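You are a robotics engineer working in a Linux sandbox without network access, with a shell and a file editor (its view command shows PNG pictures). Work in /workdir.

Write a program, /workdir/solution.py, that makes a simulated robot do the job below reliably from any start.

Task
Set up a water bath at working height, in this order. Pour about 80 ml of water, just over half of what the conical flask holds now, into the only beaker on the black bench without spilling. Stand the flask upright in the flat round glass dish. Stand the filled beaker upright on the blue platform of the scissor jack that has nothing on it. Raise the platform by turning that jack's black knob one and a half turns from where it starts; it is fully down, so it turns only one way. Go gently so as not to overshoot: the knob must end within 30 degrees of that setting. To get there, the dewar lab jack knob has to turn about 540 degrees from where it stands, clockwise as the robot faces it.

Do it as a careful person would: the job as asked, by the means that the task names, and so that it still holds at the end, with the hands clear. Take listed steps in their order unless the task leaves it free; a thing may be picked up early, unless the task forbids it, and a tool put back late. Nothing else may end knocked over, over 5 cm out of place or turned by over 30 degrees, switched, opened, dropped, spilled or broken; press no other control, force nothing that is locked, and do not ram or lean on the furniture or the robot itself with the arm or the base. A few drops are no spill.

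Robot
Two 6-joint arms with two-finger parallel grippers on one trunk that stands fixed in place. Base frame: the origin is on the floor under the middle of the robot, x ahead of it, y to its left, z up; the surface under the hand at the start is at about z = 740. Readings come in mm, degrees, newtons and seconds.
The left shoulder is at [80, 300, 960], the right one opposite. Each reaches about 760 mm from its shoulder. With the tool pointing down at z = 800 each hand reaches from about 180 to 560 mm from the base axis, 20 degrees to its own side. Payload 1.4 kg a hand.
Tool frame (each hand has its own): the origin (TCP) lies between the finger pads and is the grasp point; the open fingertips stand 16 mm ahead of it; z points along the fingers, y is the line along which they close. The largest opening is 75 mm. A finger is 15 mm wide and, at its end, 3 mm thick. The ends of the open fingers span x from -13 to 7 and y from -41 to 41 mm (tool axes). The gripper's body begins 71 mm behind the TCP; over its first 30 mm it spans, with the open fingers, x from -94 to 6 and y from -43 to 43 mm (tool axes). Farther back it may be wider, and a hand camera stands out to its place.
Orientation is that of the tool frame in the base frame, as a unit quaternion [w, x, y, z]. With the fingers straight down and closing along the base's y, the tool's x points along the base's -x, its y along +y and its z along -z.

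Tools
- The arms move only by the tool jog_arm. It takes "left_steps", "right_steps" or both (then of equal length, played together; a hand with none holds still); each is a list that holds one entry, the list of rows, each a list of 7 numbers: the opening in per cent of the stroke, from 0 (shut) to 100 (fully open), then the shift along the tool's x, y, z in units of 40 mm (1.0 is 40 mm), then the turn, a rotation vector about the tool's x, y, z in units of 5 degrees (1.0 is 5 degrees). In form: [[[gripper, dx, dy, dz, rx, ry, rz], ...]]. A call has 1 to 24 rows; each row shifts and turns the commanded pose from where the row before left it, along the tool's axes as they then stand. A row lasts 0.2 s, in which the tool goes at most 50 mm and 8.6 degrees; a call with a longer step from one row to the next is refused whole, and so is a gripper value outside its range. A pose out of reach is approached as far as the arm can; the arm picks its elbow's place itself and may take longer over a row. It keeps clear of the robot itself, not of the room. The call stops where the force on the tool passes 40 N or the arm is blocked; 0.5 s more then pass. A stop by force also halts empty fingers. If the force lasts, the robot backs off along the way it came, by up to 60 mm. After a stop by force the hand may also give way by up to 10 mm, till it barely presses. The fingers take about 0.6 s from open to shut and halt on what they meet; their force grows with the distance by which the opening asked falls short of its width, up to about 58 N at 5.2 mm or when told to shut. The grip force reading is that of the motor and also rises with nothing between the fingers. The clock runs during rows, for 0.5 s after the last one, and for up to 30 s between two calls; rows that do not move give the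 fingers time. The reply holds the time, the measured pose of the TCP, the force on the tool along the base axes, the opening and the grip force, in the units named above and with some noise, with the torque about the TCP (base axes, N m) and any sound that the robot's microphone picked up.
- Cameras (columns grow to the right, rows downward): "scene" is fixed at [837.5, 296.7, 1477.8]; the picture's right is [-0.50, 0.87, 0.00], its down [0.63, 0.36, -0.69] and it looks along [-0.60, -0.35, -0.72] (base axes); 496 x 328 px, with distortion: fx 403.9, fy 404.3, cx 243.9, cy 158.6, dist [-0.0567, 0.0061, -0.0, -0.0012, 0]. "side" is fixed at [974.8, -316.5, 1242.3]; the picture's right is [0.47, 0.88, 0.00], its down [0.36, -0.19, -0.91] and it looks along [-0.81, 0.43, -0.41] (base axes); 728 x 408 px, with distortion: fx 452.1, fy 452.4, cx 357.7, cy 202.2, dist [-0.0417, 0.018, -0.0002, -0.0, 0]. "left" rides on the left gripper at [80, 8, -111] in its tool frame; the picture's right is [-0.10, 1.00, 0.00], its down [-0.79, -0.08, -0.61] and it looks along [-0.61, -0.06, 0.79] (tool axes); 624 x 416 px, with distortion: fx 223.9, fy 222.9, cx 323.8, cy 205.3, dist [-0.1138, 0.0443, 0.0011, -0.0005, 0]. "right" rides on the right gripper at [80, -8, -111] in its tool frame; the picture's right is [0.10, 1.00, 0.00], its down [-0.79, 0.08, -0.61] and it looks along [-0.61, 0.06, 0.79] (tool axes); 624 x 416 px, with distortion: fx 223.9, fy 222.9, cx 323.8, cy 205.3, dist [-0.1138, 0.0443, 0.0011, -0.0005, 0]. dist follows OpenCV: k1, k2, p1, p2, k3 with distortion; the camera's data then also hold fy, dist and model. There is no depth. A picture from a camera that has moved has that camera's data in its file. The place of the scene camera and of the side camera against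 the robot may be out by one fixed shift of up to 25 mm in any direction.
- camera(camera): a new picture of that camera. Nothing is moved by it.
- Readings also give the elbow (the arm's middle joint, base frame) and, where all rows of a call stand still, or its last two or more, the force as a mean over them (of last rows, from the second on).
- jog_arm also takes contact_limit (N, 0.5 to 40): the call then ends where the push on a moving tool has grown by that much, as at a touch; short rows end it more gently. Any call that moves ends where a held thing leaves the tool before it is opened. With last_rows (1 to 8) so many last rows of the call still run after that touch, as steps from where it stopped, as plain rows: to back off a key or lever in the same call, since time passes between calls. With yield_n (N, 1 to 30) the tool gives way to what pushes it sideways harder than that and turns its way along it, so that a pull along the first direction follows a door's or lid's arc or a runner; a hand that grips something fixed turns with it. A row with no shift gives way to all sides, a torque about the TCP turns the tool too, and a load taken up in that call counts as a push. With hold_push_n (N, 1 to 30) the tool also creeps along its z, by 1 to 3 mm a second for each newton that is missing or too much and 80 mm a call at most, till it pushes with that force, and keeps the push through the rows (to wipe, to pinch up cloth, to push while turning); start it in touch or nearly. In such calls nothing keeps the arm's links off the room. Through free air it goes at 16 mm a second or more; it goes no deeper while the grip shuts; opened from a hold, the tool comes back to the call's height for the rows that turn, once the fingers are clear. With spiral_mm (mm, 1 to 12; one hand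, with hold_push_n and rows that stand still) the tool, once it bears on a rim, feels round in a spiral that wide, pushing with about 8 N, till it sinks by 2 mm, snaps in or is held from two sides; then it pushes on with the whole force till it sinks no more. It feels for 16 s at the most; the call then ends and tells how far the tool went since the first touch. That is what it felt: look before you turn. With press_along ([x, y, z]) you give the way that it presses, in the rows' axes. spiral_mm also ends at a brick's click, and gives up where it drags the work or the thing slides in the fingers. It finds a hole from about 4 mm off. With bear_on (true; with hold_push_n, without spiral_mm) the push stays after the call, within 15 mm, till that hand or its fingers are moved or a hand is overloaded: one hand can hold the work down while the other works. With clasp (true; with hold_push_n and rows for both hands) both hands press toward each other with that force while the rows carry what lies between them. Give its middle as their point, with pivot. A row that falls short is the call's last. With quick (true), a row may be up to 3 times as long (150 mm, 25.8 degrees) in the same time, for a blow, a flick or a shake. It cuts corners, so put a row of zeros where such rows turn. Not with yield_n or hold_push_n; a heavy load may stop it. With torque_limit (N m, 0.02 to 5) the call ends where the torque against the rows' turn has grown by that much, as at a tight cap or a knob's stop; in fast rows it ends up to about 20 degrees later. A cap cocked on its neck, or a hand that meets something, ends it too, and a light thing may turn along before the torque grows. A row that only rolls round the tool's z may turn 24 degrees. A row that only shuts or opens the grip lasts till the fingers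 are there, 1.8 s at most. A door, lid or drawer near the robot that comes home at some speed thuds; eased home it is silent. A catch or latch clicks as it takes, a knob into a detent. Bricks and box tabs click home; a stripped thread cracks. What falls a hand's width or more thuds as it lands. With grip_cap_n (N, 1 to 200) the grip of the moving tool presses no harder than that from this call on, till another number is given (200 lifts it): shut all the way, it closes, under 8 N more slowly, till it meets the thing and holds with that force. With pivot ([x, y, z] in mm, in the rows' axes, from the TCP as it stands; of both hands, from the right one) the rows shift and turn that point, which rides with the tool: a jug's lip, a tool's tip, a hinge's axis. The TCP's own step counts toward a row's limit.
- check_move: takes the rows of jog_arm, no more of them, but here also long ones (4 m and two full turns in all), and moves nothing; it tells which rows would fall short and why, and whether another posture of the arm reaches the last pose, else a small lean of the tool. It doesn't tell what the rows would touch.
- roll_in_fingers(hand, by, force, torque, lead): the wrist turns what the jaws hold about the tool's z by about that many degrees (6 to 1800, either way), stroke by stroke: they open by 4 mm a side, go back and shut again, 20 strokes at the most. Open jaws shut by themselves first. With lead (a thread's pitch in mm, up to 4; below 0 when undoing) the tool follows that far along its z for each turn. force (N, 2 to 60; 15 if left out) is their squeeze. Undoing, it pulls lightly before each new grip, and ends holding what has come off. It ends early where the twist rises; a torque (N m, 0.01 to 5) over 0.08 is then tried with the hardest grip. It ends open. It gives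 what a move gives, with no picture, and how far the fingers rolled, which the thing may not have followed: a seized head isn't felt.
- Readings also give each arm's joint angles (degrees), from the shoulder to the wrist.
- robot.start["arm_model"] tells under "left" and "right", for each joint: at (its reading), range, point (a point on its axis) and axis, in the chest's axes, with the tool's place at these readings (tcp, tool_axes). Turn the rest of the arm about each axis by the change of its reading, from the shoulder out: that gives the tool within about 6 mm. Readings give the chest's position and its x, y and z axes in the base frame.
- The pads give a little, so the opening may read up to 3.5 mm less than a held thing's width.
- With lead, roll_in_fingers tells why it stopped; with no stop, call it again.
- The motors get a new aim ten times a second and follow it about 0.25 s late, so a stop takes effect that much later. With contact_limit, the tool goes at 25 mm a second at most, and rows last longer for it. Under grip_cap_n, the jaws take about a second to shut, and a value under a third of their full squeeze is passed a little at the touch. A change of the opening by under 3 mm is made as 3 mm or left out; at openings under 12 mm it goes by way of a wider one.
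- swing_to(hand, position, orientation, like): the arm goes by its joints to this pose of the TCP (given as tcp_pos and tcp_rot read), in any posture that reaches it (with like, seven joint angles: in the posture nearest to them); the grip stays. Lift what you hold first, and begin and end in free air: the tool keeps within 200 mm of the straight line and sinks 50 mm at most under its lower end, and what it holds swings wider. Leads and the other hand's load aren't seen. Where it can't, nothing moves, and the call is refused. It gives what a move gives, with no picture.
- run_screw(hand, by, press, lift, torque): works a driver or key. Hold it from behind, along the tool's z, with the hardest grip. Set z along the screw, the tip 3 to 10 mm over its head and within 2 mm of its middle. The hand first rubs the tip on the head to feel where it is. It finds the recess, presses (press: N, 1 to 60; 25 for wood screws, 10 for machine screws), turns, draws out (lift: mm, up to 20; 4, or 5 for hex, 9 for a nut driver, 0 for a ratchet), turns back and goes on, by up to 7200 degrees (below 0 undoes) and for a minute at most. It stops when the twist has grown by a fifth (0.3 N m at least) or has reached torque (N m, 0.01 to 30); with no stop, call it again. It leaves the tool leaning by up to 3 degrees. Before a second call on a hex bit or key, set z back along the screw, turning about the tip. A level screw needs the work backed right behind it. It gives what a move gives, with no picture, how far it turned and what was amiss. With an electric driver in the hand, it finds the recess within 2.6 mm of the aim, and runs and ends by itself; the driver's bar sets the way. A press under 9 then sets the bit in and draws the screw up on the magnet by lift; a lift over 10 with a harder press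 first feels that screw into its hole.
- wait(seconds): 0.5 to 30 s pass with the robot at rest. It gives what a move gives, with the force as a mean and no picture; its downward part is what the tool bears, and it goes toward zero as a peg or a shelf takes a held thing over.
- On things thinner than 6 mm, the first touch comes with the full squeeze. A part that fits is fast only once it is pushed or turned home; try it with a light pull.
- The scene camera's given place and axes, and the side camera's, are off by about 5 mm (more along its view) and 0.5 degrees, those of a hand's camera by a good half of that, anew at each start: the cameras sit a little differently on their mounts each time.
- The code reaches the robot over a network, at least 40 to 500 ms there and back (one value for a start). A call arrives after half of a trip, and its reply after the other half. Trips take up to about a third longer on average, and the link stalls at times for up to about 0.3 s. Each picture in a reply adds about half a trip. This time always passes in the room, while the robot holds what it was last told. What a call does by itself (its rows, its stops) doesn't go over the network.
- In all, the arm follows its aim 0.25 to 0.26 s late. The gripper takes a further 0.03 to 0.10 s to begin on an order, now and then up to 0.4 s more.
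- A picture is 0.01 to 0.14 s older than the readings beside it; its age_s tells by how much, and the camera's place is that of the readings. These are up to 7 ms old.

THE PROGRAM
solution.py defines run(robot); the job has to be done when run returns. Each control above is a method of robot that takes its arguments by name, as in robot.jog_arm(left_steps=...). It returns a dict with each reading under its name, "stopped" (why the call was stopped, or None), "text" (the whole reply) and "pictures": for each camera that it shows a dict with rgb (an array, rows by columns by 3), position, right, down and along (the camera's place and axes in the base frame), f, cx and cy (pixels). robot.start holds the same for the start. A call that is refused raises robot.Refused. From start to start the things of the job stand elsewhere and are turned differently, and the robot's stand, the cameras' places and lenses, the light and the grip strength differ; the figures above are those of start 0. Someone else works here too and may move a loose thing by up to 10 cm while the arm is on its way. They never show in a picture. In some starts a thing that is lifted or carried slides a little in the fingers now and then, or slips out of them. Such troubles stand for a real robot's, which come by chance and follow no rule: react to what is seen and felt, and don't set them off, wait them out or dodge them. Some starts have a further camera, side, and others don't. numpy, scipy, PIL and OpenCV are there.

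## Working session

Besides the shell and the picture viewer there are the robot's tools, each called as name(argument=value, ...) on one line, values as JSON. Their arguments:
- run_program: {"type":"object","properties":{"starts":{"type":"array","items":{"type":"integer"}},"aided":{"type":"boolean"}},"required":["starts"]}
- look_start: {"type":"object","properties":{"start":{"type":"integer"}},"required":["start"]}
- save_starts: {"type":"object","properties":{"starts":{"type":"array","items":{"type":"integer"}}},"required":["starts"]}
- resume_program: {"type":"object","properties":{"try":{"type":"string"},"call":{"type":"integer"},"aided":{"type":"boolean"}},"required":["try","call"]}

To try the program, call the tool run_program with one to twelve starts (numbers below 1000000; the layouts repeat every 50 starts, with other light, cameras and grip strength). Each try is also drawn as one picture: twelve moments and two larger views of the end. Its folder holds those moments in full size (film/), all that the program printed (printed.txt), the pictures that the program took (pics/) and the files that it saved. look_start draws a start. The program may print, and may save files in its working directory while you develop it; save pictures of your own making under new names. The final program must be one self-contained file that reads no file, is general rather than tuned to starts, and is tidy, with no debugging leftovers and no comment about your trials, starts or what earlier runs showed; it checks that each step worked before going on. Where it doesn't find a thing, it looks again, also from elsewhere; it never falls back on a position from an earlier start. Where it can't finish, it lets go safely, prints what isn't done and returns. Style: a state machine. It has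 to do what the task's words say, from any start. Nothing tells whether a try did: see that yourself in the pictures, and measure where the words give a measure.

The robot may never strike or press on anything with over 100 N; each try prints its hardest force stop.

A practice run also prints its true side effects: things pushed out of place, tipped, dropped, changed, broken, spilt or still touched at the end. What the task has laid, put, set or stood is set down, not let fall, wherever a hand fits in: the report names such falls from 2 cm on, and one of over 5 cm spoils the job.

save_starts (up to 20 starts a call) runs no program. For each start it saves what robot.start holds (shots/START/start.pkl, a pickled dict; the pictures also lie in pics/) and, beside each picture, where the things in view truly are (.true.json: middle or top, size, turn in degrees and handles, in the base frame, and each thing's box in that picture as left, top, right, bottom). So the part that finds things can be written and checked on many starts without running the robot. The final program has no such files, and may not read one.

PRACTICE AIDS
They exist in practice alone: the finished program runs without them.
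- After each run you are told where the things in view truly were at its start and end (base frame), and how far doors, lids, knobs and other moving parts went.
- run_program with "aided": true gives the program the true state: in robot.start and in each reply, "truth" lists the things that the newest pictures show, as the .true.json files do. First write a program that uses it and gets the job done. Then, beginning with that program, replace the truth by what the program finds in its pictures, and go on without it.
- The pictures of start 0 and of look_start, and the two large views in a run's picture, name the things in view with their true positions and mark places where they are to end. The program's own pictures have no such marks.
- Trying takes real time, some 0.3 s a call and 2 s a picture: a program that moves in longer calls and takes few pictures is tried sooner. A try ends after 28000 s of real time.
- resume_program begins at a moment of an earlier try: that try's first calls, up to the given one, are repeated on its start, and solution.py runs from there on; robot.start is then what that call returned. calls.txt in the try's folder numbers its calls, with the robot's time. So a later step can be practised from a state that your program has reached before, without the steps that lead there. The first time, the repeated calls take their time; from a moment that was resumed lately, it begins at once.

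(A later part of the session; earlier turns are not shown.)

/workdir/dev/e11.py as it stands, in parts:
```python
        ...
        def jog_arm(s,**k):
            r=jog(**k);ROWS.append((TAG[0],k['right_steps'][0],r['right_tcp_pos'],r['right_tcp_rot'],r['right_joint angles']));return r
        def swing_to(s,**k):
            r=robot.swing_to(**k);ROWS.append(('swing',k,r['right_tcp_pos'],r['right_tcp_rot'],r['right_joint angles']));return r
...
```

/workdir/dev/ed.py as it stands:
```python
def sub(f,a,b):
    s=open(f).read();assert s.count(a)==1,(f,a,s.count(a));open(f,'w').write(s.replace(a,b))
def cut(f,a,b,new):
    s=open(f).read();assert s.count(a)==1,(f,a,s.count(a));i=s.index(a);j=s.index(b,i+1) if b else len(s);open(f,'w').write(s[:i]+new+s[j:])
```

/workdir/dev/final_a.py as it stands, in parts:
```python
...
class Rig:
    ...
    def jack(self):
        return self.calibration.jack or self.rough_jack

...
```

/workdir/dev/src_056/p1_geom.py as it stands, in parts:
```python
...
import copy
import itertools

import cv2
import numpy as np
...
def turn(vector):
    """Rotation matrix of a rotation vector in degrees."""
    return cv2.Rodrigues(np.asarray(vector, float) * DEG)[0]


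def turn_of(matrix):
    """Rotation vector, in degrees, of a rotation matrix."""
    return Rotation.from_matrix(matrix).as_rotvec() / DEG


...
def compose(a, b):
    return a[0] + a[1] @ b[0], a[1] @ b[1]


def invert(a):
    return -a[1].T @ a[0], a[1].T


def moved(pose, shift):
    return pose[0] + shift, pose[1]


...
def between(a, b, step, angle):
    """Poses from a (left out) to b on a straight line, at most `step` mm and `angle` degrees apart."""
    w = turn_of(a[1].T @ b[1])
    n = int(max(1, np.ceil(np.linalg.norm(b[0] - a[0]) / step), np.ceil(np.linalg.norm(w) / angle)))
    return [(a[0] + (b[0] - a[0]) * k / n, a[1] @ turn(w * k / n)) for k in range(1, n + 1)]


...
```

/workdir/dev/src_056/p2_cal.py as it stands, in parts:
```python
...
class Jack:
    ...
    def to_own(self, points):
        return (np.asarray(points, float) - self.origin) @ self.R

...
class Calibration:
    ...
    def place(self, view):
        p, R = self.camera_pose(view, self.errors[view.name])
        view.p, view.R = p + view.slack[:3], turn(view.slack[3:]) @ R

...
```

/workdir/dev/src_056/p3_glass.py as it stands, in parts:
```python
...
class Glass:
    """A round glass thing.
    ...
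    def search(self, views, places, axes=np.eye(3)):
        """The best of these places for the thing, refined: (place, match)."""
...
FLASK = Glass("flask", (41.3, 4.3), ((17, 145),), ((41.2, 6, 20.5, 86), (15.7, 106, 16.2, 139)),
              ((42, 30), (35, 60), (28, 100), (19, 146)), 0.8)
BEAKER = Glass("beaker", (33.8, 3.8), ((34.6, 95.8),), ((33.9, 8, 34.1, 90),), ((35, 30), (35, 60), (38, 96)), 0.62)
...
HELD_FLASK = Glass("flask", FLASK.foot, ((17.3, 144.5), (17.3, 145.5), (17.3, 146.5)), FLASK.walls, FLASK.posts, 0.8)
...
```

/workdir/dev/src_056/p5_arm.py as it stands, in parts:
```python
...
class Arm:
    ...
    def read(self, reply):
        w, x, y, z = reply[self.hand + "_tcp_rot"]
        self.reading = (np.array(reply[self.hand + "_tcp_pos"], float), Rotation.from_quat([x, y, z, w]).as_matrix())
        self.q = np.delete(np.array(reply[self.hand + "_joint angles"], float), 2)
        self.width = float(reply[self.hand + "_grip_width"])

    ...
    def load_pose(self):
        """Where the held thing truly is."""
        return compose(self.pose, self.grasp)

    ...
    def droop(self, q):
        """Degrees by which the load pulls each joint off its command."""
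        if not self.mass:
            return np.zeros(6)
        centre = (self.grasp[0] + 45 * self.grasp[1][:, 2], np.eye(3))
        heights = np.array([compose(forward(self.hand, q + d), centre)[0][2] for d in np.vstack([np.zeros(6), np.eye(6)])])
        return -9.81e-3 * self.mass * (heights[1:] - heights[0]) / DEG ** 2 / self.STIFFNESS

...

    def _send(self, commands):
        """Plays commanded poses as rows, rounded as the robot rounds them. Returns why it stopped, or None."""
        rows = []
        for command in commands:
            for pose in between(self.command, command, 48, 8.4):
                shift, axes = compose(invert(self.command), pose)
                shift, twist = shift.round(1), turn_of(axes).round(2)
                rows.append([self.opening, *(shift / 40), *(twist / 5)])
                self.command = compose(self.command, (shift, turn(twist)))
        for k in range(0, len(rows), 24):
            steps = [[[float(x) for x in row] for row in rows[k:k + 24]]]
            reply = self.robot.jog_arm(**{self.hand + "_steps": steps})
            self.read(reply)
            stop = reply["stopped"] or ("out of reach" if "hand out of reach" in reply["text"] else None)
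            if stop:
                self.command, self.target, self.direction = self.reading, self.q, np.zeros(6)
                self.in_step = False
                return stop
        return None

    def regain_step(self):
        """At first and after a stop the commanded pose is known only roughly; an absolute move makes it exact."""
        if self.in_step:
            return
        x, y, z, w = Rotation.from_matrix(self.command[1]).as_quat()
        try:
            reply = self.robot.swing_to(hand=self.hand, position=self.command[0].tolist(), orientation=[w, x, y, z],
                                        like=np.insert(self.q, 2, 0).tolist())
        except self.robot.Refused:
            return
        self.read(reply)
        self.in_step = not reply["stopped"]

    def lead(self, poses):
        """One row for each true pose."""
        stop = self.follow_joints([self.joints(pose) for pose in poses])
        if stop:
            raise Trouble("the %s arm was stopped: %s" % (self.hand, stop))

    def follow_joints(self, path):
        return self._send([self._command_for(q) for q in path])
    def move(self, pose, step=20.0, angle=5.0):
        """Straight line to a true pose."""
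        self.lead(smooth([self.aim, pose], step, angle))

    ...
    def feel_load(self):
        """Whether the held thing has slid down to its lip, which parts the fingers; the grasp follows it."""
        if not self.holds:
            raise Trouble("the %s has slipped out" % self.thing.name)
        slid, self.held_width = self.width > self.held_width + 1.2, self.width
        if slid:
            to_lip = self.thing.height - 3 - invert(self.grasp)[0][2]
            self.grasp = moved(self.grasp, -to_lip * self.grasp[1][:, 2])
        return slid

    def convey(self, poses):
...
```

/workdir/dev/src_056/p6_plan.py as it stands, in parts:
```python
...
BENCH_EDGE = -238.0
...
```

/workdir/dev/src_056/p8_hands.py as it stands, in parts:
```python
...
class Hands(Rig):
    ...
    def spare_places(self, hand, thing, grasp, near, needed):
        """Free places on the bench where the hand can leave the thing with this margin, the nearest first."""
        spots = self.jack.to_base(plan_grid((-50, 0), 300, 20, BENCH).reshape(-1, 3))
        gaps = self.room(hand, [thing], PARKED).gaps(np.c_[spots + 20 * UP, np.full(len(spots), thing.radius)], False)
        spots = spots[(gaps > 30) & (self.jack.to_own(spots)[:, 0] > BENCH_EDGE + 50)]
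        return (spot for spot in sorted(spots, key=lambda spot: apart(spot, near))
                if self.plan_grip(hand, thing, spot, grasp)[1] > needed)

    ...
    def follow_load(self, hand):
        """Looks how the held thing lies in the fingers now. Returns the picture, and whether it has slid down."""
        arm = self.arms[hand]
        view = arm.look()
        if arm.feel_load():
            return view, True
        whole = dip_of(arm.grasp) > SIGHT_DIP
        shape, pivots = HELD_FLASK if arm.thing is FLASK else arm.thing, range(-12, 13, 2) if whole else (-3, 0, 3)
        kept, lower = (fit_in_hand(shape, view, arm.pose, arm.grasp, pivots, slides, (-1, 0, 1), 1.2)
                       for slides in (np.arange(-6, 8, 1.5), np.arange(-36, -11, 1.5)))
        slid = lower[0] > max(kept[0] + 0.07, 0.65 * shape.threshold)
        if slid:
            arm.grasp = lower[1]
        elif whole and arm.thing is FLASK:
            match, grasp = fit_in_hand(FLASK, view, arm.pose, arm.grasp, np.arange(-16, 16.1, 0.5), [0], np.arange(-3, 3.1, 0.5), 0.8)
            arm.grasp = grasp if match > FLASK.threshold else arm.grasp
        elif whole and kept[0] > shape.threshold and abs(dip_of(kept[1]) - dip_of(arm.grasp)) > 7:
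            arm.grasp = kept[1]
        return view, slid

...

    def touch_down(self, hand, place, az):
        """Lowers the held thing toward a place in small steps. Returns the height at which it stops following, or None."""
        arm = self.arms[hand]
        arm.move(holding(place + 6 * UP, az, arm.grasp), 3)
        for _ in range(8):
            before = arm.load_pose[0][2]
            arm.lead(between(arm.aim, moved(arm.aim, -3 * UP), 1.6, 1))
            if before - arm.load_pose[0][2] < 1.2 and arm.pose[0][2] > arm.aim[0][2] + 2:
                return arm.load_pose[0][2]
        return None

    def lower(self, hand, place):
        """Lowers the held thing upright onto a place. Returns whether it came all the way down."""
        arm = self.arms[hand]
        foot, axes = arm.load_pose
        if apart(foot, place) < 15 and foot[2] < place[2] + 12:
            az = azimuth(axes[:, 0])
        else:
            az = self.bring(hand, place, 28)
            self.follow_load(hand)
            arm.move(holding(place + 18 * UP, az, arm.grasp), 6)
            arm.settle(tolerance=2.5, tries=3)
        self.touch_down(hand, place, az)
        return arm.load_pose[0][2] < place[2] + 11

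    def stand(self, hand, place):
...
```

```bash
cd /workdir && cat src/p7_rig.py src/p3_glass.py
```

```text
# ---------------------------------------------------------------- both arms in the room

PARKED = np.array([-8.0, 0, 85, 60, 90, 0])
SURVEY_VIEWS = (((-70, 230, -30, 58, 330), (-150, 320, 0, 62, 290), (-70, 230, 25, 55, 330)),
                ((20, 220, 0, 55, 280), (-170, 120, 0, 60, 280), (-120, 420, 0, 62, 280)))
OTHER = {"left": "right", "right": "left"}
JACK_VIEWS = ((0, 52, 320), (-45, 58, 290), (35, 50, 335), (-20, 65, 300), (15, 45, 360))


class Rig:
    """The two arms, what is known of the bench, and the moves and looks that the steps are made of."""

    def __init__(self, robot):
        self.robot = robot
        self.calibration = Calibration()
        self.arms = {hand: Arm(robot, hand, self.calibration) for hand in SIDE}
        self.places, self.leans = {}, {}
        self.rough_jack, self.ceiling = None, 925.0

    @property
    def jack(self):
        return self.calibration.jack or self.rough_jack

    def axes_of(self, thing):
        return turn(self.leans.get(thing, np.zeros(3)))

    def room(self, hand, without=(), other=None):
        """What this hand must keep clear of; `other` stands in for the other arm's joint angles."""
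        neighbour = self.arms[OTHER[hand]]
        posts = [(place, radius, place[2] + top) for thing, place in self.places.items() if thing not in without
                 for radius, top in thing.posts]
        if other is None or neighbour.thing is not None:
            other = neighbour.q
        balls = arm_balls(neighbour, other, neighbour.width)
        if neighbour.thing is not None:
            balls = np.vstack([balls, balls_at(neighbour.thing.balls(), neighbour.load_pose)])
        return Room(self.jack, posts, balls, self.ceiling)

    def go(self, hand, pose):
        """Takes an empty hand to a pose by a free way; the other arm makes room if it must."""
        arm = self.arms[hand]
        q = arm.joints(pose)
        if self.room(hand).arm_gaps(arm_balls(arm, q)).min() < 15:
            self.park(OTHER[hand])
        path = find_route(arm, q, self.room(hand))
        if path is None and self.park(OTHER[hand]):
            path = find_route(arm, q, self.room(hand))
        if path is None:
            raise Trouble("the %s arm has no free way" % hand)
        arm.sag = np.zeros(6)
        if arm.follow_joints(path):
            raise Trouble("the %s arm was stopped on its way" % hand)

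    def park(self, hand):
        """Draws an empty arm back out of the way. Returns whether it moved."""
        arm = self.arms[hand]
        if arm.thing is not None or abs(arm.target - PARKED).max() < 1:
            return False
        path = find_route(arm, PARKED, self.room(hand))
        if path is None:
            return False
        arm.sag = np.zeros(6)
        arm.follow_joints(path)
        arm.regain_step()
        return True

    def viewpoint(self, hand, point, az, elevation, distance, above=22.0, room=None):
        """The free pose nearest to the wanted one from which the hand's camera sees a point, or None."""
        room = room or self.room(hand, other=PARKED)
        options = sorted(itertools.product((0, -10, 10, -20, 20, -35, 35, -50, 50), (0, -6, 6, -13, 13, 20),
                                           (0, -20, 20, -40, 40), (0, 40)),
                         key=lambda o: abs(o[0]) + 2 * abs(o[1]) + abs(o[2]) / 4 + o[3] / 2)
        for more_az, more_elevation, roll, more_distance in options:
            pose = look_pose(hand, point, az + more_az, elevation + more_elevation, distance + more_distance, above, roll)
            q = self.calibration.joints_for(hand, pose)
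            eye = pose[0] + pose[1] @ CAMERA_PLACE[hand]
            if joint_margin(q) > 5 and room.clearance(self.arms[hand], q) > 15 and not room.hides(eye, point):
                return pose
        return None

    def look_at(self, hand, point, swing, elevation, distance, spread=0.3):
        """A picture of a point, taken `swing` degrees off the line from the shoulder, inward if positive."""
        az = azimuth(point - arm_root(hand)) + swing * SIDE[hand]
        pose = self.viewpoint(hand, point, az, elevation, distance)
        if pose is None:
            return None
        self.go(hand, pose)
        return self.arms[hand].look(spread)

    def find_jack(self):
        """Finds the jack and calibrates both arms against it."""
        for arm in self.arms.values():
            arm.grip(75)
            arm.move(moved(arm.aim, max(0.0, 960 - arm.aim[0][2]) * UP))
            arm.regain_step()
        first = [View(name, picture) for name, picture in self.robot.start["pictures"].items()]
        for view in first:
            if view.name in SIDE:
                view.hide_hand(75)
        self.rough_jack = find_platform(first, (540, 0), 300)[0]
        self.calibration.jack = None
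        if not any(self.sight_jack(hand) for hand in ("right", "left")):
            raise Trouble("the empty scissor jack was not found")
        for hand in ("right", "left"):
            self.calibrate(hand)

    def sight_jack(self, hand):
        """Looks for the platform with one hand, and tells by its sides' lengths which way the jack faces."""
        for spot in (self.rough_jack.origin, (540, 0), (540, -200), (540, 200)):
            view = self.look_at(hand, at_height(spot, PLATE_TOP), 0, 52, 320)
            jack, share = find_platform([view], spot, 260) if view else (None, 0)
            if share > 0.6:
                break
        else:
            return False
        self.rough_jack = jack
        views = [view] + [self.look_at(hand, at_height(jack.origin, PLATE_TOP), *way) for way in JACK_VIEWS[1:3]]
        trials = []
        for yaw in (jack.yaw - 90, jack.yaw, jack.yaw + 90):
            if abs(yaw) < 70:
                trial = Calibration(Jack(*jack.origin[:2], yaw))
                for view in filter(None, views):
                    trial.add(copy.deepcopy(view), 1.3 if len(trial.views) < 2 else 0.5)
                trials.append(trial)
        best = max(trials, key=Calibration.merit)
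        if len(best.views) >= 2:
            vars(self.calibration).update(vars(best))
        return self.calibration.jack is not None

    def calibrate(self, hand):
        for way in JACK_VIEWS:
            count = sum(view.name == hand for view in self.calibration.views)
            if count >= 3:
                return
            self.look_at(hand, at_height(self.jack.origin, PLATE_TOP), *way, spread=1.3 if count < 2 else 0.5)
        if sum(view.name == hand for view in self.calibration.views) < 2:
            raise Trouble("the %s camera could not be aligned with the jack" % hand)

    def jack_has_moved(self, hand):
        view = self.look_at(hand, at_height(self.jack.origin, PLATE_TOP), *JACK_VIEWS[0])
        jack, share = find_platform([view], self.jack.origin, 240) if view else (None, 0)
        return share > 0.6 and apart(jack.origin, self.jack.origin) > 10

    def free_places(self, thing, centre, half, cell, unsure=(), ruled_out=()):
        """Places on the bench round `centre` where the thing could be standing."""
        places = plan_grid(centre, half, cell, BENCH).reshape(-1, 3)
        room = Room(self.jack, [(place, other.radius, BENCH + 50) for other, place in self.places.items()
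                                if other not in (thing, *unsure) and place[2] < BENCH + 20]
                    + [(place, 0, BENCH + 50) for place in ruled_out])
        gap = room.gaps(np.c_[places + 6 * UP, np.zeros(len(places))], bench=False)
        own = self.jack.to_own(places)
        return places[(gap > thing.radius - 12) & (own[:, 0] > BENCH_EDGE) & (own[:, 0] < 190) & (abs(own[:, 1]) < 520)]

    def search(self, thing, views, places):
        """The best of these places for a thing, and its match. Taller glassware is masked, as its rings mislead."""
        poses = {other: (place, self.axes_of(other)) for other, place in self.places.items()}
        poses.update({arm.thing: arm.load_pose for arm in self.arms.values() if arm.thing is not None})
        views = [copy.copy(view) for view in views if view is not None]
        for view, other in itertools.product(views, poses):
            if other.height > thing.height:
                other.hide_in(view, poses[other])
        return thing.search(views, places.reshape(-1, 3), self.axes_of(thing))

    def spot(self, thing, view):
        """Where one picture shows the thing near its last known place, or None."""
        known = self.places[thing]
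        places = self.free_places(thing, known, 125, 3.0) if known[2] == BENCH else plan_grid(known, 60, 3.0, known[2])
        place, match = self.search(thing, [view], places)
        return place if match > thing.threshold else None

    def survey(self, things, ruled_out=()):
        """Searches the work area for these things from more and more viewpoints, in the end on the platform too."""
        missing, views = list(things), {hand: [] for hand in SIDE}
        self.ceiling = 890.0
        for ways in SURVEY_VIEWS:
            for hand in SIDE:
                for ahead, aside, *way in ways:
                    views[hand].append(self.look_at(hand, self.jack.to_base([ahead, aside * SIDE[hand], BENCH]), *way))
                self.park(hand)
            for thing in list(missing):
                areas = [(hand, self.free_places(thing, self.jack.to_base([-30, 250 * side, 0]), 300, 4.0, missing, ruled_out))
                         for hand, side in SIDE.items()]
                if ways is SURVEY_VIEWS[-1]:
                    areas += [(hand, self.jack.to_base(plan_grid((0, 0), 100, 4.0, PLATE_TOP))) for hand in SIDE]
                self.leans.pop(thing, None)
                place, match = max((self.search(thing, views[hand], places) for hand, places in areas), key=lambda found: found[1])
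                if match > thing.threshold:
                    self.places[thing] = place
                    missing.remove(thing)
            if not missing:
                self.ceiling = None
                return
        raise Trouble("not found: the " + ", the ".join(thing.name for thing in missing))

    def locate(self, thing, hand):
        """Looks at a thing from close by until two looks in a row agree on where it stands."""
        last, ruled_out = self.places.get(thing), []
        for attempt in range(3):
            if attempt or thing not in self.places:
                self.survey([thing], ruled_out)
            for swing in (0, -30, 25):
                view = self.look_at(hand, self.places[thing] + 0.3 * thing.height * UP, swing, 52, 260)
                place = view and self.spot(thing, view)
                if place is not None:
                    self.places[thing] = place
                    if last is not None and np.linalg.norm(place - last) < 7:
                        return place
                    last = place
            ruled_out.append(self.places[thing])
        raise Trouble("the %s could not be located" % thing.name)

    def margin(self, hand, poses, room, opening=75.0, load=None, enough=-90.0):
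        """The least of joint margin (degrees) and clearance (mm) over these poses; stops early below `enough`."""
        least = np.inf
        for pose in poses:
            q = self.calibration.joints_for(hand, pose)
            least = min(least, joint_margin(q))
            if least > enough:
                least = min(least, room.clearance(self.arms[hand], q, opening, load))
            if least <= enough:
                break
        return least

    def best(self, hand, options, poses_of, room, opening=75.0, load=None, plenty=25.0):
        """The first of the options with plenty of margin, else the one with the most: (option, margin)."""
        best = (None, -20.0)
        for option in options:
            margin = self.margin(hand, poses_of(option), room, opening, load, best[1])
            if margin > best[1]:
                best = (option, margin)
            if margin >= plenty:
                break
        return best

    def carry(self, hand, goal):
        """Takes the held thing to a tool pose in free air: up as far as needed, round the shoulder, and down."""
        arm, root = self.arms[hand], arm_root(hand)
        start = arm.aim

        def route(height, inward):
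            ends = [(at_height(p, max(p[2], height)), R) for p, R in (start, goal)]
            bearings, radii = zip(*((azimuth(p - root), np.hypot(*(p - root)[:2])) for p, _ in ends))
            turning = [rot_z(-bearing) @ R for bearing, (_, R) in zip(bearings, ends)]
            swing, twist = wrap(bearings[1] - bearings[0]), turn_of(turning[1] @ turning[0].T)
            across = [(at_height(root + (np.interp(t, (0, 1), radii) - inward * np.sin(np.pi * t)) * heading(bearings[0] + swing * t),
                                 np.interp(t, (0, 1), (ends[0][0][2], ends[1][0][2]))),
                       rot_z(bearings[0] + swing * t) @ turn(twist * t) @ turning[0]) for t in np.linspace(0, 1, 13)]
            return [start, *across, goal]

        def poses_of(option):
            stations = route(*option)
            return [pose for a, b in zip(stations, stations[1:]) for pose in between(a, b, 25, 8)]

        lowest = max(start[0][2], goal[0][2])
        options = [(lowest + up, inward) for up in (0, 30, 60, 100, 140) for inward in (0, 50, -50, 100, -100)]
        for enough in (6.0, 0.0):
            room = self.room(hand)
            wanted = min(15.0, self.margin(hand, (start, goal), room, arm.width, arm.load_balls) - 1)
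            option, margin = self.best(hand, options, poses_of, room, arm.width, arm.load_balls, wanted)
            if margin >= min(wanted, enough) and margin > -12:
                return arm.convey(smooth(route(*option), 14, 3))
            self.park(OTHER[hand])
        raise Trouble("there is no free way for the %s" % arm.thing.name)


# ---------------------------------------------------------------- glassware

class Glass:
    """A round glass thing.

    `foot`, if any, is the ring (radius, height) whose near half stands out bright against the bench, `rings` are seen
    over `span` degrees from their nearest point, `walls` are the straight runs (r0, z0, r1, z1) of its outline, and
    `posts` (radius, top) enclose it.
    """

    def __init__(self, name, foot, rings, walls, posts, threshold, span=(0, 360)):
        self.name, self.foot, self.walls, self.posts, self.threshold = name, foot, walls, posts, threshold
        self.radius, self.height = max(posts)[0], posts[-1][1]
        near_half = [(*foot, a) for a in np.linspace(-75, 75, 24)] if foot else []
        self.on_foot = np.s_[:, :len(near_half)]
        self.arcs = np.array(near_half + [(r, z, a + 9 * i) for i, (r, z) in enumerate(rings)
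                                          for a in np.linspace(*span, int(0.8 * r), endpoint=False)]).T
        self.wall = np.array([(r0 + (r1 - r0) * t, z0 + (z1 - z0) * t, (r1 - r0) / (z1 - z0), side)
                              for r0, z0, r1, z1 in walls for t in np.linspace(0, 1, int((z1 - z0) / 7))
                              for side in (1, -1)]).reshape(-1, 4).T

    def outline(self, eyes):
        """Points and directions of its visible lines, foot first, in its own axes, for each of these eye points."""
        facing = np.arctan2(eyes[:, 1:2], eyes[:, :1])
        r, z, a = self.arcs
        a = facing + a * DEG
        arcs = np.stack([r * np.cos(a), r * np.sin(a), z + 0 * a, -np.sin(a), np.cos(a), 0 * a], -1)
        r, z, slope, side = self.wall
        a = facing + side * np.arccos(np.clip((r + slope * (eyes[:, 2:] - z)) / np.hypot(eyes[:, :1], eyes[:, 1:2]), -1, 1))
        walls = np.stack([r * np.cos(a), r * np.sin(a), z + 0 * a, slope * np.cos(a), slope * np.sin(a), 1 + 0 * a], -1)
        lines = np.concatenate([arcs, walls], 1)
        return lines[..., :3], lines[..., 3:]

    def hide_in(self, view, pose):
        """Masks the thing in a picture, so that it is not taken for another."""
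        place, axes = pose
        view.hide(view.project(self.outline((view.p - place)[None] @ axes)[0][0] @ axes.T + place))

    def balls(self):
        """Balls (x, y, z, radius) that cover it, in its own axes."""
        return np.array([(*((r - 12) * heading(a) + z * UP), 12) for (r, _), z in zip(self.posts, (12, 42, 78, 132))
                         for a in range(0, 360, 45)])

    def match(self, views, places, blur, axes=np.eye(3)):
        """How well the pictures show the thing with its foot at each of these places: about 0 (not at all) to 1."""
        total, count = np.zeros(len(places)), np.zeros(len(places))
        for view in views:
            points, tangents = self.outline((view.p - places) @ axes)
            points = points @ axes.T + places[:, None]
            uv = view.project(points)
            along = view.project(points + tangents @ axes.T) - uv
            along = np.exp(1j * np.arctan2(along[..., 1], along[..., 0]))
            lines, steps = view.grain(blur)
            fit = (sample(lines, uv) / along ** 2).real
            fit[self.on_foot] += (1j * sample(steps, uv[self.on_foot]) / along[self.on_foot]).real
            shown = view.shows(uv)
            total += (fit * shown).sum(1)
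            count += shown.sum(1)
        return total / np.maximum(count, 0.75 * points.shape[1] * np.sqrt(len(views)))

    def refine(self, views, place, axes=np.eye(3)):
        for half, cell in ((4.0, 1.0), (1.0, 0.25)):
            places = plan_grid(place, half, cell, place[2]).reshape(-1, 3)
            score = self.match(views, places, 0.8, axes)
            place = places[score.argmax()]
        return place, float(score.max())

    def search(self, views, places, axes=np.eye(3)):
        """The best of these places for the thing, refined: (place, match)."""
        score = np.concatenate([self.match(views, part, 1.6, axes) for part in np.array_split(places, len(places) // 2000 + 1)])
        found = []
        for _ in range(3):
            peak = places[score.argmax()]
            found.append(self.refine(views, peak, axes))
            score[np.linalg.norm(places - peak, axis=1) < 9] = -1
        return max(found, key=lambda f: f[1])

    def fit_lean(self, views, place):
        """How the thing stands near a place: (match, its foot, its lean as a rotation vector)."""
        best = (0.0, place, np.zeros(3))
        for half, cell, steepest, step, blur in ((15.0, 3.0, 15, 3, 1.6), (3.0, 1.0, 2, 1, 0.8)):
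            places, fits = plan_grid(best[1], half, cell, place[2]).reshape(-1, 3), []
            for lean in plan_grid(best[2], steepest, step, 0).reshape(-1, 3):
                score = self.match(views, places, blur, turn(lean))
                fits.append((float(score.max()), places[score.argmax()], lean))
            best = max(fits, key=lambda fit: fit[0])
        return best


FLASK = Glass("flask", (41.3, 4.3), ((17, 145),), ((41.2, 6, 20.5, 86), (15.7, 106, 16.2, 139)),
              ((42, 30), (35, 60), (28, 100), (19, 146)), 0.8)
BEAKER = Glass("beaker", (33.8, 3.8), ((34.6, 95.8),), ((33.9, 8, 34.1, 90),), ((35, 30), (35, 60), (38, 96)), 0.62)
DISH = Glass("dish", (43.2, 3), ((43, 2.5), (43.2, 15)), (), ((45, 15),), 0.56)
HELD_FLASK = Glass("flask", FLASK.foot, ((17.3, 144.5), (17.3, 145.5), (17.3, 146.5)), FLASK.walls, FLASK.posts, 0.8)
FAR_LIP = Glass("flask", None, ((17, 145),), (), FLASK.posts, 0.15, span=(120, 250))


def fit_in_hand(thing, view, tool, grasp, pivots, slides, asides, blur):
    """The best match for a held thing, among these turns about the pads and shifts up its axis and aside: (match, grasp)."""
    shifted = grasp[0] + np.array([slide * grasp[1][:, 2] + (0, aside, 0) for slide in slides for aside in asides])
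    fits = []
    for pivot in pivots:
        places, axes = shifted @ rot_y(pivot).T, rot_y(pivot) @ grasp[1]
        score = thing.match([view], tool[0] + places @ tool[1].T, blur, tool[1] @ axes)
        fits.append((float(score.max()), (places[score.argmax()], axes)))
    return max(fits, key=lambda fit: fit[0])


class LevelGauge:
    """Reads the beaker's content from the far edge of the water's surface, against pictures taken before the pour.

    Where the water has risen the far wall looks lighter or darker than it did; drops above it show only as thin streaks.
    """

    HEIGHTS = np.arange(-3, 62, 0.25)
    INNER_RADIUS = 33.3
    ML_PER_MM = np.pi * INNER_RADIUS ** 2 / 1000
    CONTRAST = 30.0  # grey levels; a greater change is the glare of a lamp on the water

    def __init__(self, views, place, held):
        self.place, self.held, self.floor = place, held, 3.5
        self.before = np.mean([self.wall(view) for view in views], axis=0)
        if not held:
            fading = -np.median(ndimage.gaussian_filter1d(self.before, 4, axis=0, order=1), axis=1)
            self.floor = self.HEIGHTS[np.where((self.HEIGHTS > 0) & (self.HEIGHTS < 6), fading, -np.inf).argmax()]

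    def wall(self, view):
        """The far wall's brightness by height and direction."""
        around = np.array([heading(azimuth(self.place - view.p) + a) for a in np.linspace(-55, 55, 45)])
        uv = view.project(self.place + self.INNER_RADIUS * around + self.HEIGHTS[:, None, None] * UP)
        return sample(view.rgb.astype(np.float32).mean(2) + 2, uv)

    def millilitres(self, view):
        wall = self.wall(view)
        dry, above = self.HEIGHTS > 42, self.HEIGHTS > self.floor + self.held / self.ML_PER_MM + 1.5
        exposure = np.median((wall / self.before)[dry])
        change = np.percentile(abs(ndimage.gaussian_filter(wall / exposure - self.before, (2, 1))), 30, axis=1)
        change -= np.median(change[dry])
        plateau = min(change[above & ~dry].max(initial=0), self.CONTRAST)
        if plateau < 0.13 * np.percentile(self.before, 30):
            return self.held
        wet = np.minimum(change / plateau, 0.8) - 0.4
        return self.ML_PER_MM * (self.HEIGHTS[above][np.cumsum(wet[above]).argmax()] - self.floor)
```

```bash
cd /workdir && cat build.sh dev/ed.py && cat dev/e16.py | head -60 && grep -n -i "blocked" runs/059_start239/trace.txt runs/058_start239/*.txt | cut -c1-260 | head; ls dev | tr '\n' ' '
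```

```text
#!/bin/bash
# build.sh [experiment]   (no arg = final; 'log' = full job with logging)
cd /workdir
if [ -n "$1" ]; then cat src/p[1-9]*.py dev/devlib.py dev/trace.py dev/$1.py > solution.py; else cat src/p*.py > solution.py; fi
python3 -m py_compile solution.py
def sub(f,a,b):
    s=open(f).read();assert s.count(a)==1,(f,a,s.count(a));open(f,'w').write(s.replace(a,b))
def cut(f,a,b,new):
    s=open(f).read();assert s.count(a)==1,(f,a,s.count(a));i=s.index(a);j=s.index(b,i+1) if b else len(s);open(f,'w').write(s[:i]+new+s[j:])

def run(robot):
    job=JOB[0]=Job(Spy(robot))
    c=job.calibration;c.jack=Jack(467.93,-59.19,-0.99);c.errors={k:np.array(v) for k,v in {'left': [0.5862, 0.593, 0.6083, -1.6083, -1.0468, -0.2988, -9.4703, -0.6452, 3.7853, 0.7084, -0.2128, -0.1181, -4.796, 3.5074, -0.2735, 0.1429, 0.0249, -0.1801], 'right': [-1.0571, 0.6871, 0.6412, 5.5033, -0.2319, -2.7533, 9.4567, 0.6499, -1.6926, -0.4135, -0.4352, -0.1861, -4.5264, -0.3979, -2.3134, -0.0059, 0.0297, -0.0308]}.items()};c.add=lambda v,s:None
    job.ceiling=None;job.places={BEAKER:np.array([317.,77,740])}
    robot.jog_arm(left_steps=[[[100,0,0,-0.6,0,0,0]]*8])
    a=job.arms['right'];a.opening=0.;a.thing=FLASK;a.mass=.26;a.held_width=a.width
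    a.grasp=nominal_grasp(FLASK,15.3);a.grasp=moved(a.grasp,-33*a.grasp[1][:,2])
    def line(tag,stop):
        cq=inverse('right',a.command);t=c.true_pose('right',a.q);e=c.errors['right']
        print(tag,'BLOCKED' if stop else 'ok     ','ang %.1f pos %.0f'%(np.linalg.norm(turn_of(a.command[1].T@t[1])),np.linalg.norm(a.command[0]-t[0])),(t[0]-a.command[0]).round(0),'tq',(a.q+e[:6]-cq).round(1))
    def swing(q):
        a.command=a._command_for(q);x,y,z,w=Rotation.from_matrix(a.command[1]).as_quat()
        r=robot.swing_to(hand='right',position=a.command[0].tolist(),orientation=[w,x,y,z],like=np.insert(q,2,0).tolist());a.read(r);return r['stopped']
    def probe(tag,q):
        s=swing(q)
        if s: print(tag,'swing stopped',s[:60]);return
        r=robot.wait(seconds=1);a.read(r)
        if r['stopped']: print('wait stopped')
        keep=(a.command,a.q);s=a._send([a.command]*3);now=(a.command,a.q);a.command,a.q=keep;line(tag,s);a.command,a.q=now
    q0=a.q.copy();a.target=q0
    base=a.pose
    az=azimuth(a.load_pose[1][:,0])
    P=[('same',moved(base,[0,0,8])),('up60',moved(base,[0,0,60])),('up120',moved(base,[0,0,120]))]
    for tag,p in P: probe(tag,a.joints(p))
    for (x,y,z) in ((330,-60,1000),(450,-150,1000),(560,-200,1000)):
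        b=azimuth(np.array([x,y,0])-arm_root('right'))
        for daz in (0,35,-35):
            for dip in (0,-12):
                p=holding(np.array([x,y,z-150.]),b+daz,a.grasp);p=(p[0],p[1]@rot_y(dip))
                q=c.joints_for('right',p)
                if joint_margin(q)>4: probe('%d daz%d dip%d'%(x,daz,dip),q)
runs/058_start239/printed.txt:1:Trouble: the right arm was stopped: stopped in row 3 (right hand): the arm was blocked; the commanded pose is now the measured one
runs/058_start239/printed.txt:2:Trouble: the right arm was stopped: stopped in row 3 (right hand): the arm was blocked; the commanded pose is now the measured one
armgap.py bk.py cal0.pkl cal1.pkl cam.py devlib.py devlib_old.py drift.py dry.py dry_extra.py e1.py e10.py e11.py e12.py e13.py e14.py e15.py e16.py e2.py e3.py e4.py e5.py e6.py e7.py e8.py e9.py ed.py f.py f1.py f2.py f3.py final_a.py g1.py gauge.pkl gcache.py gt.py gt2.py gt3.py gt4.py gt5.py gv.py gw.py h1.py h2.py h3.py h4.py h5.py h6.py holds.py jk.py jm.py k.py k1.py k2.py k3.py kcache.py kin.py knobs.pkl kt2.py kv.py load.py log.py mc.py moves.py mv.py pb.py pf.py pv.py q.py q2.py q3.py rowfit.py s.py scache.py slidecache.py slidetest.py slip.py slips.py sp.py src_013 src_020 src_025 src_027 src_031 src_032 src_035 src_039 src_043 src_045 src_054 src_056 st.py st2.py st3.py st4.py stops.py stops2.py stops3.py sum.py sunk.pkl sunk.py t1.py t10.py t11.py t12.py t13.py t14.py t15.py t16.py t164.py t17.py t18.py t19.py t2.py t20.py t21.py t22.py t23.py t24.py t25.py t26.py t27.py t28.py t29.py t3.py t30.py t4.py t5.py t6.py t7.py t8.py t9.py tmp.py trace.py w.py z.py 
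```

```bash
cd /workdir && cat dev/slidetest.py; cat dev/holds.py; sed -n 1,80p src/p2_cal.py
```

```text
exec(open('/workdir/dev/load.py').read())
O=pickle.load(open('dev/slideviews.pkl','rb'))
RING=Glass("flask",None,((17.3,144.5),(17.3,146)),(),FLASK.posts,.8)
NECK=Glass("flask",None,((17.3,144.5),(17.3,146)),((15.7,106,16.2,139),),FLASK.posts,.8)
shapes=dict(held=HELD_FLASK,ring=RING,neck=NECK)
res=[]
for o in O:
    v=View.__new__(View);v.__dict__.update(o['v']);v.rgb=cv2.imdecode(v.rgb,1);v.free=np.unpackbits(v.free).reshape(v.rgb.shape[:2])>0;v.layers={}
    r={}
    for n,s in shapes.items():
        r[n]=[fit_in_hand(s,v,o['pose'],o['grasp'],(-3,0,3),sl,(-1,0,1),1.2)[0] for sl in (np.arange(-6,8,1.5),np.arange(-36,-11,1.5),np.arange(-36,-19,1.5))]
    res.append((o['key'],o['t'],o['tag'],o['slide'],r,o['width']))
pickle.dump(res,open('/tmp/sl.pkl','wb'))
exec(open('/workdir/dev/load.py').read())
NAME=sys.argv[2] if len(sys.argv)>2 else 'conical flask'
EP=[]
for d in sorted(glob.glob('runs/*/log.pkl')):
    n=int(d.split('/')[1][:3])
    if n<int(sys.argv[1]): continue
    try: D=pickle.load(open(d,'rb'))
    except Exception as e: continue
    if not isinstance(D,dict) or not D['q']: continue
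    for h in SIDE:
        ep=None;prev=None
        for r in [r for r in D['q'] if r['hand']==h]:
            big=r['width']>55
            if r['grasp'] is None or big!=(NAME!='conical flask') and ep is None: ep=None;prev=r;continue
            T=[t for t in r['truth'] or [] if t['name']==NAME]
            if ep is None:
                ep=dict(run=d[5:8]+d[14:].split('/')[0],t=r['t'],dip=dip_of(r['grasp']),w0=prev['width'],rows=[],off=None);EP.append(ep)
            if T:
                c=np.array(T[0]['centre'])
                if ep['off'] is None: ep['off']=c-compose(r['pose'],r['grasp'])[0]-r['pose'][1]@r['grasp'][1][:,2]*(72.4 if NAME=='conical flask' else 47.4);ep['d0']=np.linalg.norm(c-ep['off']-r['pose'][0])
                ep['rows'].append((r['t'],r['width'],np.linalg.norm(c-ep['off']-r['pose'][0])-ep['d0'],r['tag'],bool(r['stopped']),r['gf']))
            else: ep['rows'].append((r['t'],r['width'],np.nan,r['tag'],bool(r['stopped']),r['gf']))
pickle.dump(EP,open('/tmp/ep.pkl','wb'))
calm=[]
for e in EP:
    R=[r for r in e['rows'] if r[1]>e['w0']-8 and 'touch_down' not in r[3] and 'seat' not in r[3] and 'let_go' not in r[3]]
    if not R: continue
    s=np.array([r[2] for r in R]);w=np.array([r[1] for r in R])
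    if np.isnan(s).all(): continue
    if np.nanmax(s)>17:
        k=int(np.nanargmax(s>15));print('SLID',e['run'],int(e['t']),'dip %.0f w0 %.1f'%(e['dip'],e['w0']),'at',int(R[k][0]),R[k][3][-18:],'slide',s[max(k-1,0):k+2].round(0),'w',w[max(k-2,0):k+3],'last %.0f'%s[-1],len(R)-k)
    else: calm.append((round(float((w-e['w0']).max()),1),round(float(np.diff(np.r_[e['w0'],w]).max()),1),round(float(w.min()-e['w0']),1),e['run'],int(e['t']),round(e['dip']),e['w0'],round(float(np.nanmax(s)))))
for lo,hi in ((0,30),(30,90)):
    c=[x for x in calm if lo<x[5]<=hi];print('calm dip',lo,hi,len(c),'w0',np.percentile([x[6] for x in c],[0,10,50,90,100]) if c else '');[print('  ',x) for x in sorted(c,reverse=True)[:7]]


# ---------------------------------------------------------------- pictures

class View:
    """A picture with its camera model. `p` and `R` are the best estimate of where the camera stood."""

    def __init__(self, name, picture):
        self.name = name
        self.rgb = np.asarray(picture["rgb"])
        u, _, v = np.linalg.svd(np.array([picture["right"], picture["down"], picture["along"]], float).T)
        self.p, self.R = np.array(picture["position"], float), u @ v
        self.given = (self.p, self.R)
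        self.f = np.array([picture["f"], picture.get("fy", picture["f"])], float)
        self.centre = np.array([picture["cx"], picture["cy"]], float)
        self.dist = np.array(picture.get("dist", np.zeros(5)), float)
        self.free = np.ones(self.rgb.shape[:2], bool)
        self.joints, self.slack, self.jack_marks = None, np.zeros(6), None
        self.layers = {}

    def shifted(self, x):
        other = copy.copy(self)
        other.p, other.R = self.p + x[:3], turn(x[3:]) @ self.R
        return other

    def distortion(self, x, y):
        k1, k2, p1, p2, k3 = self.dist
        r2 = np.minimum(x * x + y * y, 9.0)
        return (1 + r2 * (k1 + r2 * (k2 + r2 * k3)),
                2 * p1 * x * y + p2 * (r2 + 2 * x * x), p1 * (r2 + 2 * y * y) + 2 * p2 * x * y)

    def project(self, points):
        c = (np.asarray(points, float) - self.p) @ self.R
        z = np.maximum(c[..., 2], 1e-3)
        x, y = np.clip(c[..., 0] / z, -9, 9), np.clip(c[..., 1] / z, -9, 9)
        g, dx, dy = self.distortion(x, y)
        return np.stack([x * g + dx, y * g + dy], -1) * self.f + self.centre

    def local_rays(self, uv):
        t = (np.asarray(uv, float) - self.centre) / self.f
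        x, y = t[..., 0], t[..., 1]
        for _ in range(20):
            g, dx, dy = self.distortion(x, y)
            x, y = (x + (t[..., 0] - dx) / g) / 2, (y + (t[..., 1] - dy) / g) / 2
        return unit(np.stack([x, y, np.ones_like(x)], -1))

    def shows(self, uv):
        """Which of these pixels lie in the picture and are not masked."""
        h, w = self.free.shape
        inside = (uv[..., 0] > 2) & (uv[..., 0] < w - 3) & (uv[..., 1] > 2) & (uv[..., 1] < h - 3)
        return inside & self.free[np.clip(uv[..., 1], 0, h - 1).astype(int), np.clip(uv[..., 0], 0, w - 1).astype(int)]

    def hide(self, pixels):
        """Masks the convex hull of these pixels."""
        mask = np.zeros(self.free.shape, np.uint8)
        cv2.fillConvexPoly(mask, cv2.convexHull(np.clip(pixels, -2000, 2000).astype(np.int32)), 1)
        self.free = self.free & (cv2.dilate(mask, np.ones((9, 9), np.uint8)) == 0)

    def hide_hand(self, opening):
        """Masks the fingers and the gripper's body, drawn from their outline in the tool's axes."""
        local = copy.copy(self)
        local.p, local.R = CAMERA_PLACE[self.name], CAMERA_AXES[self.name]
        g = opening / 2
        parts = [[(x, s * y, z) for x, y, z in ((8, g, 17), (-14, g, 17), (8, g + 4, 17), (8, g, -70),
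                                               (8, g + 31, -56), (8, g + 31, -70), (-45, g, -56), (-45, g + 31, -56))]
                 for s in (1, -1)]
        parts.append([(x, y, z) for x in (-60, -5) for y in (-50, 50) for z in (-60, -130)])
        for part in parts:
            corners = np.array(part, float)
            mix = np.linspace(0, 1, 7)[:, None, None, None]
            self.hide(local.project((corners[:, None] * mix + corners[None] * (1 - mix)).reshape(-1, 3)))

    def layer(self, name):
        if name not in self.layers:
            rgb = cv2.GaussianBlur(self.rgb.astype(np.float32), (0, 0), 0.7)
            self.layers.update(blue=rgb[..., 2], blueness=rgb[..., 2] - rgb[..., 0],
                               paint=((rgb[..., 2] - rgb[..., 0] > 0.36 * rgb[..., 2] + 4)
                                      & (rgb[..., 2] - rgb[..., 1] > 0.17 * rgb[..., 2] + 2)).astype(np.float32),
                               grey=np.sqrt(rgb.mean(2) + 8))
        return self.layers[name]
```

```bash
cd /workdir && cat > /tmp/fix1.py <<'EOF'
exec(open('/workdir/dev/ed.py').read())
sub('src/p1_geom.py','import itertools\n','import itertools\nimport re\n')
f='src/p5_arm.py'
cut(f,'    def _send(self, commands):','    def lead(self, poses):','''    def _send(self, commands):
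        """Plays commanded poses as rows, rounded as the robot rounds them. Returns why it stopped, or None."""
        rows, stations, done = [], [], 0
        for command in commands:
            for pose in between(self.command, command, 48, 8.4):
                shift, axes = compose(invert(self.command), pose)
                shift, twist = shift.round(1), turn_of(axes).round(2)
                self.command = compose(self.command, (shift, turn(twist)))
                rows.append([float(x) for x in (self.opening, *(shift / 40), *(twist / 5))])
                stations.append(self.command)
        while done < len(rows):
            reply = self.robot.jog_arm(**{self.hand + "_steps": [rows[done:done + 24]]})
            self.read(reply)
            stop = reply["stopped"] or ("out of reach" if "hand out of reach" in reply["text"] else None)
            blocked = re.search(r"row (\\d+).*blocked", stop or "")
            done += int(blocked[1]) if blocked else 24
            if blocked and self.hangs_low:
                stop = self._swing(stations[done - 1])
            if stop:
                self.command, self.target, self.direction = self.reading, self.q, np.zeros(6)
                self.in_step = False
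                return stop
        return None

    def _swing(self, command):
        """Goes to a commanded pose by an absolute move. Returns why it did not get there, or None."""
        x, y, z, w = Rotation.from_matrix(command[1]).as_quat()
        try:
            reply = self.robot.swing_to(hand=self.hand, position=command[0].tolist(), orientation=[w, x, y, z],
                                        like=np.insert(self.q, 2, 0).tolist())
        except self.robot.Refused as refusal:
            return str(refusal)
        self.read(reply)
        return reply["stopped"]

    def regain_step(self):
        """At first and after a stop the commanded pose is known only roughly; an absolute move makes it exact."""
        self.in_step = self.in_step or not self._swing(self.command)

''')
sub(f,'''    @property
    def aim(self):''','''    @property
    def holds_by_lip(self):
        return invert(self.grasp)[0][2] > self.thing.height - 10

    @property
    def hangs_low(self):
        """Whether the load alone puts a joint so far off its command that the arm counts as blocked in free air."""
        return self.mass > 0 and abs(self.calibration.errors[self.hand][:6] + self.droop(self.q)).max() > 7

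    @property
    def aim(self):''')
cut(f,'        slid, self.held_width = self.width','        return slid\n','''        slid, self.held_width = self.width > self.held_width + 0.45 and not self.holds_by_lip, self.width
        if slid:
            to_lip = self.thing.height - 1 - invert(self.grasp)[0][2]
            self.grasp = moved(self.grasp, -to_lip * self.grasp[1][:, 2])
''')
sub('src/p3_glass.py','FAR_LIP = Glass(','FLASK_LIP = Glass("flask", None, ((17.3, 144.5), (17.3, 146)), (), FLASK.posts, 0.18)\nFAR_LIP = Glass(')
f='src/p8_hands.py'
sub(f,'''        shape, pivots = HELD_FLASK if arm.thing is FLASK else arm.thing, range(-12, 13, 2) if whole else (-3, 0, 3)
''','''        shape = BEAKER if arm.thing is BEAKER else HELD_FLASK if whole else FLASK_LIP
        pivots = range(-12, 13, 2) if whole else (-3, 0, 3)
''')
sub(f,"slid = lower[0] > max(kept[0] + 0.07, 0.65 * shape.threshold)","slid = lower[0] > max(kept[0] + 0.07, 0.65 * shape.threshold) and not arm.holds_by_lip")
sub(f,'def touch_down(self, hand, place, az):','def touch_down(self, hand, place, az, steps=8):')
sub(f,'        for _ in range(8):\n            before','        for _ in range(steps):\n            before')
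sub(f,'''        self.touch_down(hand, place, az)
        return arm.load_pose[0][2] < place[2] + 11
''','''        self.touch_down(hand, place, az, 14)
        return arm.load_pose[0][2] < place[2] + (20 if arm.holds_by_lip else 11)
''')
sub(f,'''        spots = spots[(gaps > 30) & (self.jack.to_own(spots)[:, 0] > BENCH_EDGE + 50)]
''','''        depth = self.jack.to_own(spots)[:, 0]
        spots = spots[(gaps > 30) & (depth > BENCH_EDGE + 50) & (depth < PAPERS - thing.radius)]
''')
EOF
python3 /tmp/fix1.py && grep -n "BENCH_EDGE\|^BENCH\|^PLATE" src/p1_geom.py src/p2_cal.py src/p6_plan.py | head; grep -n "errors" src/p2_cal.py | head; python3 dev/holds.py 54 | cut -c1-170 | tail -32; python3 dev/holds.py 54 'lab beaker' | cut -c1-170| tail -24
```

```text
src/p1_geom.py:20:BENCH = 740.0
src/p2_cal.py:107:PLATE_HALF = np.array([91.5, 98.4])
src/p2_cal.py:108:PLATE_TOP, FOOT_TOP = BENCH + 56, BENCH + 3.5
src/p6_plan.py:6:BENCH_EDGE = -238.0
201:        self.errors = {hand: np.zeros(18) for hand in SIDE}
209:        """The arm's points and the tool's axes at these joint readings, with its errors as fitted or as given."""
210:        e = self.errors[hand] if e is None else e
220:        e = self.errors[hand]
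231:        p, R = self.camera_pose(view, self.errors[view.name])
270:            state = np.concatenate([np.zeros(3), self.errors["left"], self.errors["right"]] + [v.slack for v in self.views])
275:                e, jack = self.errors[view.name], self.jack
293:                self.errors[hand] = self.errors[hand] + step[i:i + 18]
SLID 055177 309 dip 55 w0 35.1 at 316 /aim_at_dish/carry slide [ 1. 33. 33.] w [35.1 35.1 36.1 36.1 36.1] last 31 17
SLID 057176 135 dip 15 w0 35.8 at 137 pour/take slide [ 0. 31. 33.] w [35.8 38.  36.8 36.8] last 27 74
SLID 057180 131 dip 15 w0 36.0 at 133 pour/take slide [ 0. 23. 23.] w [36.  37.1 37.1 37.1] last 20 73
SLID 059239 89 dip 15 w0 35.8 at 91 pour/take slide [ 0. 35. 35.] w [35.8 36.7 36.7 36.7] last 26 74
calm dip 0 30 24 w0 [34.9 35.1 35.6 36.1 36.6]
   (0.0, 0.2, -0.2, '057183', 153, 16, 35.6, 3)
   (0.0, 0.0, 0.0, '057185', 141, 15, 35.1, 1)
   (0.0, 0.0, 0.0, '057179', 86, 15, 35.7, 2)
   (0.0, 0.0, 0.0, '055177', 138, 15, 35.1, 4)
   (0.0, 0.0, 0.0, '054168', 209, 15, 36.0, 1)
   (0.0, 0.0, 0.0, '054168', 118, 15, 36.1, 0)
   (0.0, 0.0, -0.2, '057175', 95, 16, 35.4, 3)
calm dip 30 90 24 w0 [34.3  34.43 34.8  35.57 36.4 ]
   (0.0, 0.2, -0.4, '054173', 465, 55, 34.7, 2)
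   (0.0, 0.0, 0.0, '059239', 411, 54, 34.6, 2)
   (0.0, 0.0, 0.0, '057183', 358, 55, 35.2, 4)
   (0.0, 0.0, 0.0, '057182', 309, 55, 34.4, 3)
   (0.0, 0.0, 0.0, '057181', 297, 55, 34.5, 5)
   (0.0, 0.0, 0.0, '057180', 326, 55, 34.6, 3)
   (0.0, 0.0, 0.0, '057179', 339, 55, 35.1, 3)
SLID 054168 650 dip 34 w0 70.1 at 653 stand_beaker/take slide [ 0. 29. 29.] w [70.1 71.2 71.2 71.2] last 29 3
SLID 054173 111 dip 35 w0 69.2 at 114 arrange/take slide [ 0. 22. 21.] w [69.2 69.9 69.9 69.9] last 21 3
SLID 057181 377 dip 35 w0 69.4 at 382 /stand/lower/carry slide [  1.  52. 102.] w [69.4 69.4 69.9 65.8 65.8] last 102 3
calm dip 0 30 0 w0 
calm dip 30 90 35 w0 [67.3  67.5  69.2  69.92 71.8 ]
   (0.0, 0.0, 0.0, '059239', 499, 35, 69.6, 4)
   (0.0, 0.0, 0.0, '057185', 503, 35, 69.3, 2)
   (0.0, 0.0, 0.0, '057185', 94, 35, 69.3, 1)
   (0.0, 0.0, 0.0, '057183', 460, 35, 70.0, 3)
   (0.0, 0.0, 0.0, '057183', 98, 35, 70.4, 2)
   (0.0, 0.0, 0.0, '057182', 392, 35, 67.5, 5)
   (0.0, 0.0, 0.0, '057182', 92, 35, 67.3, 2)
```

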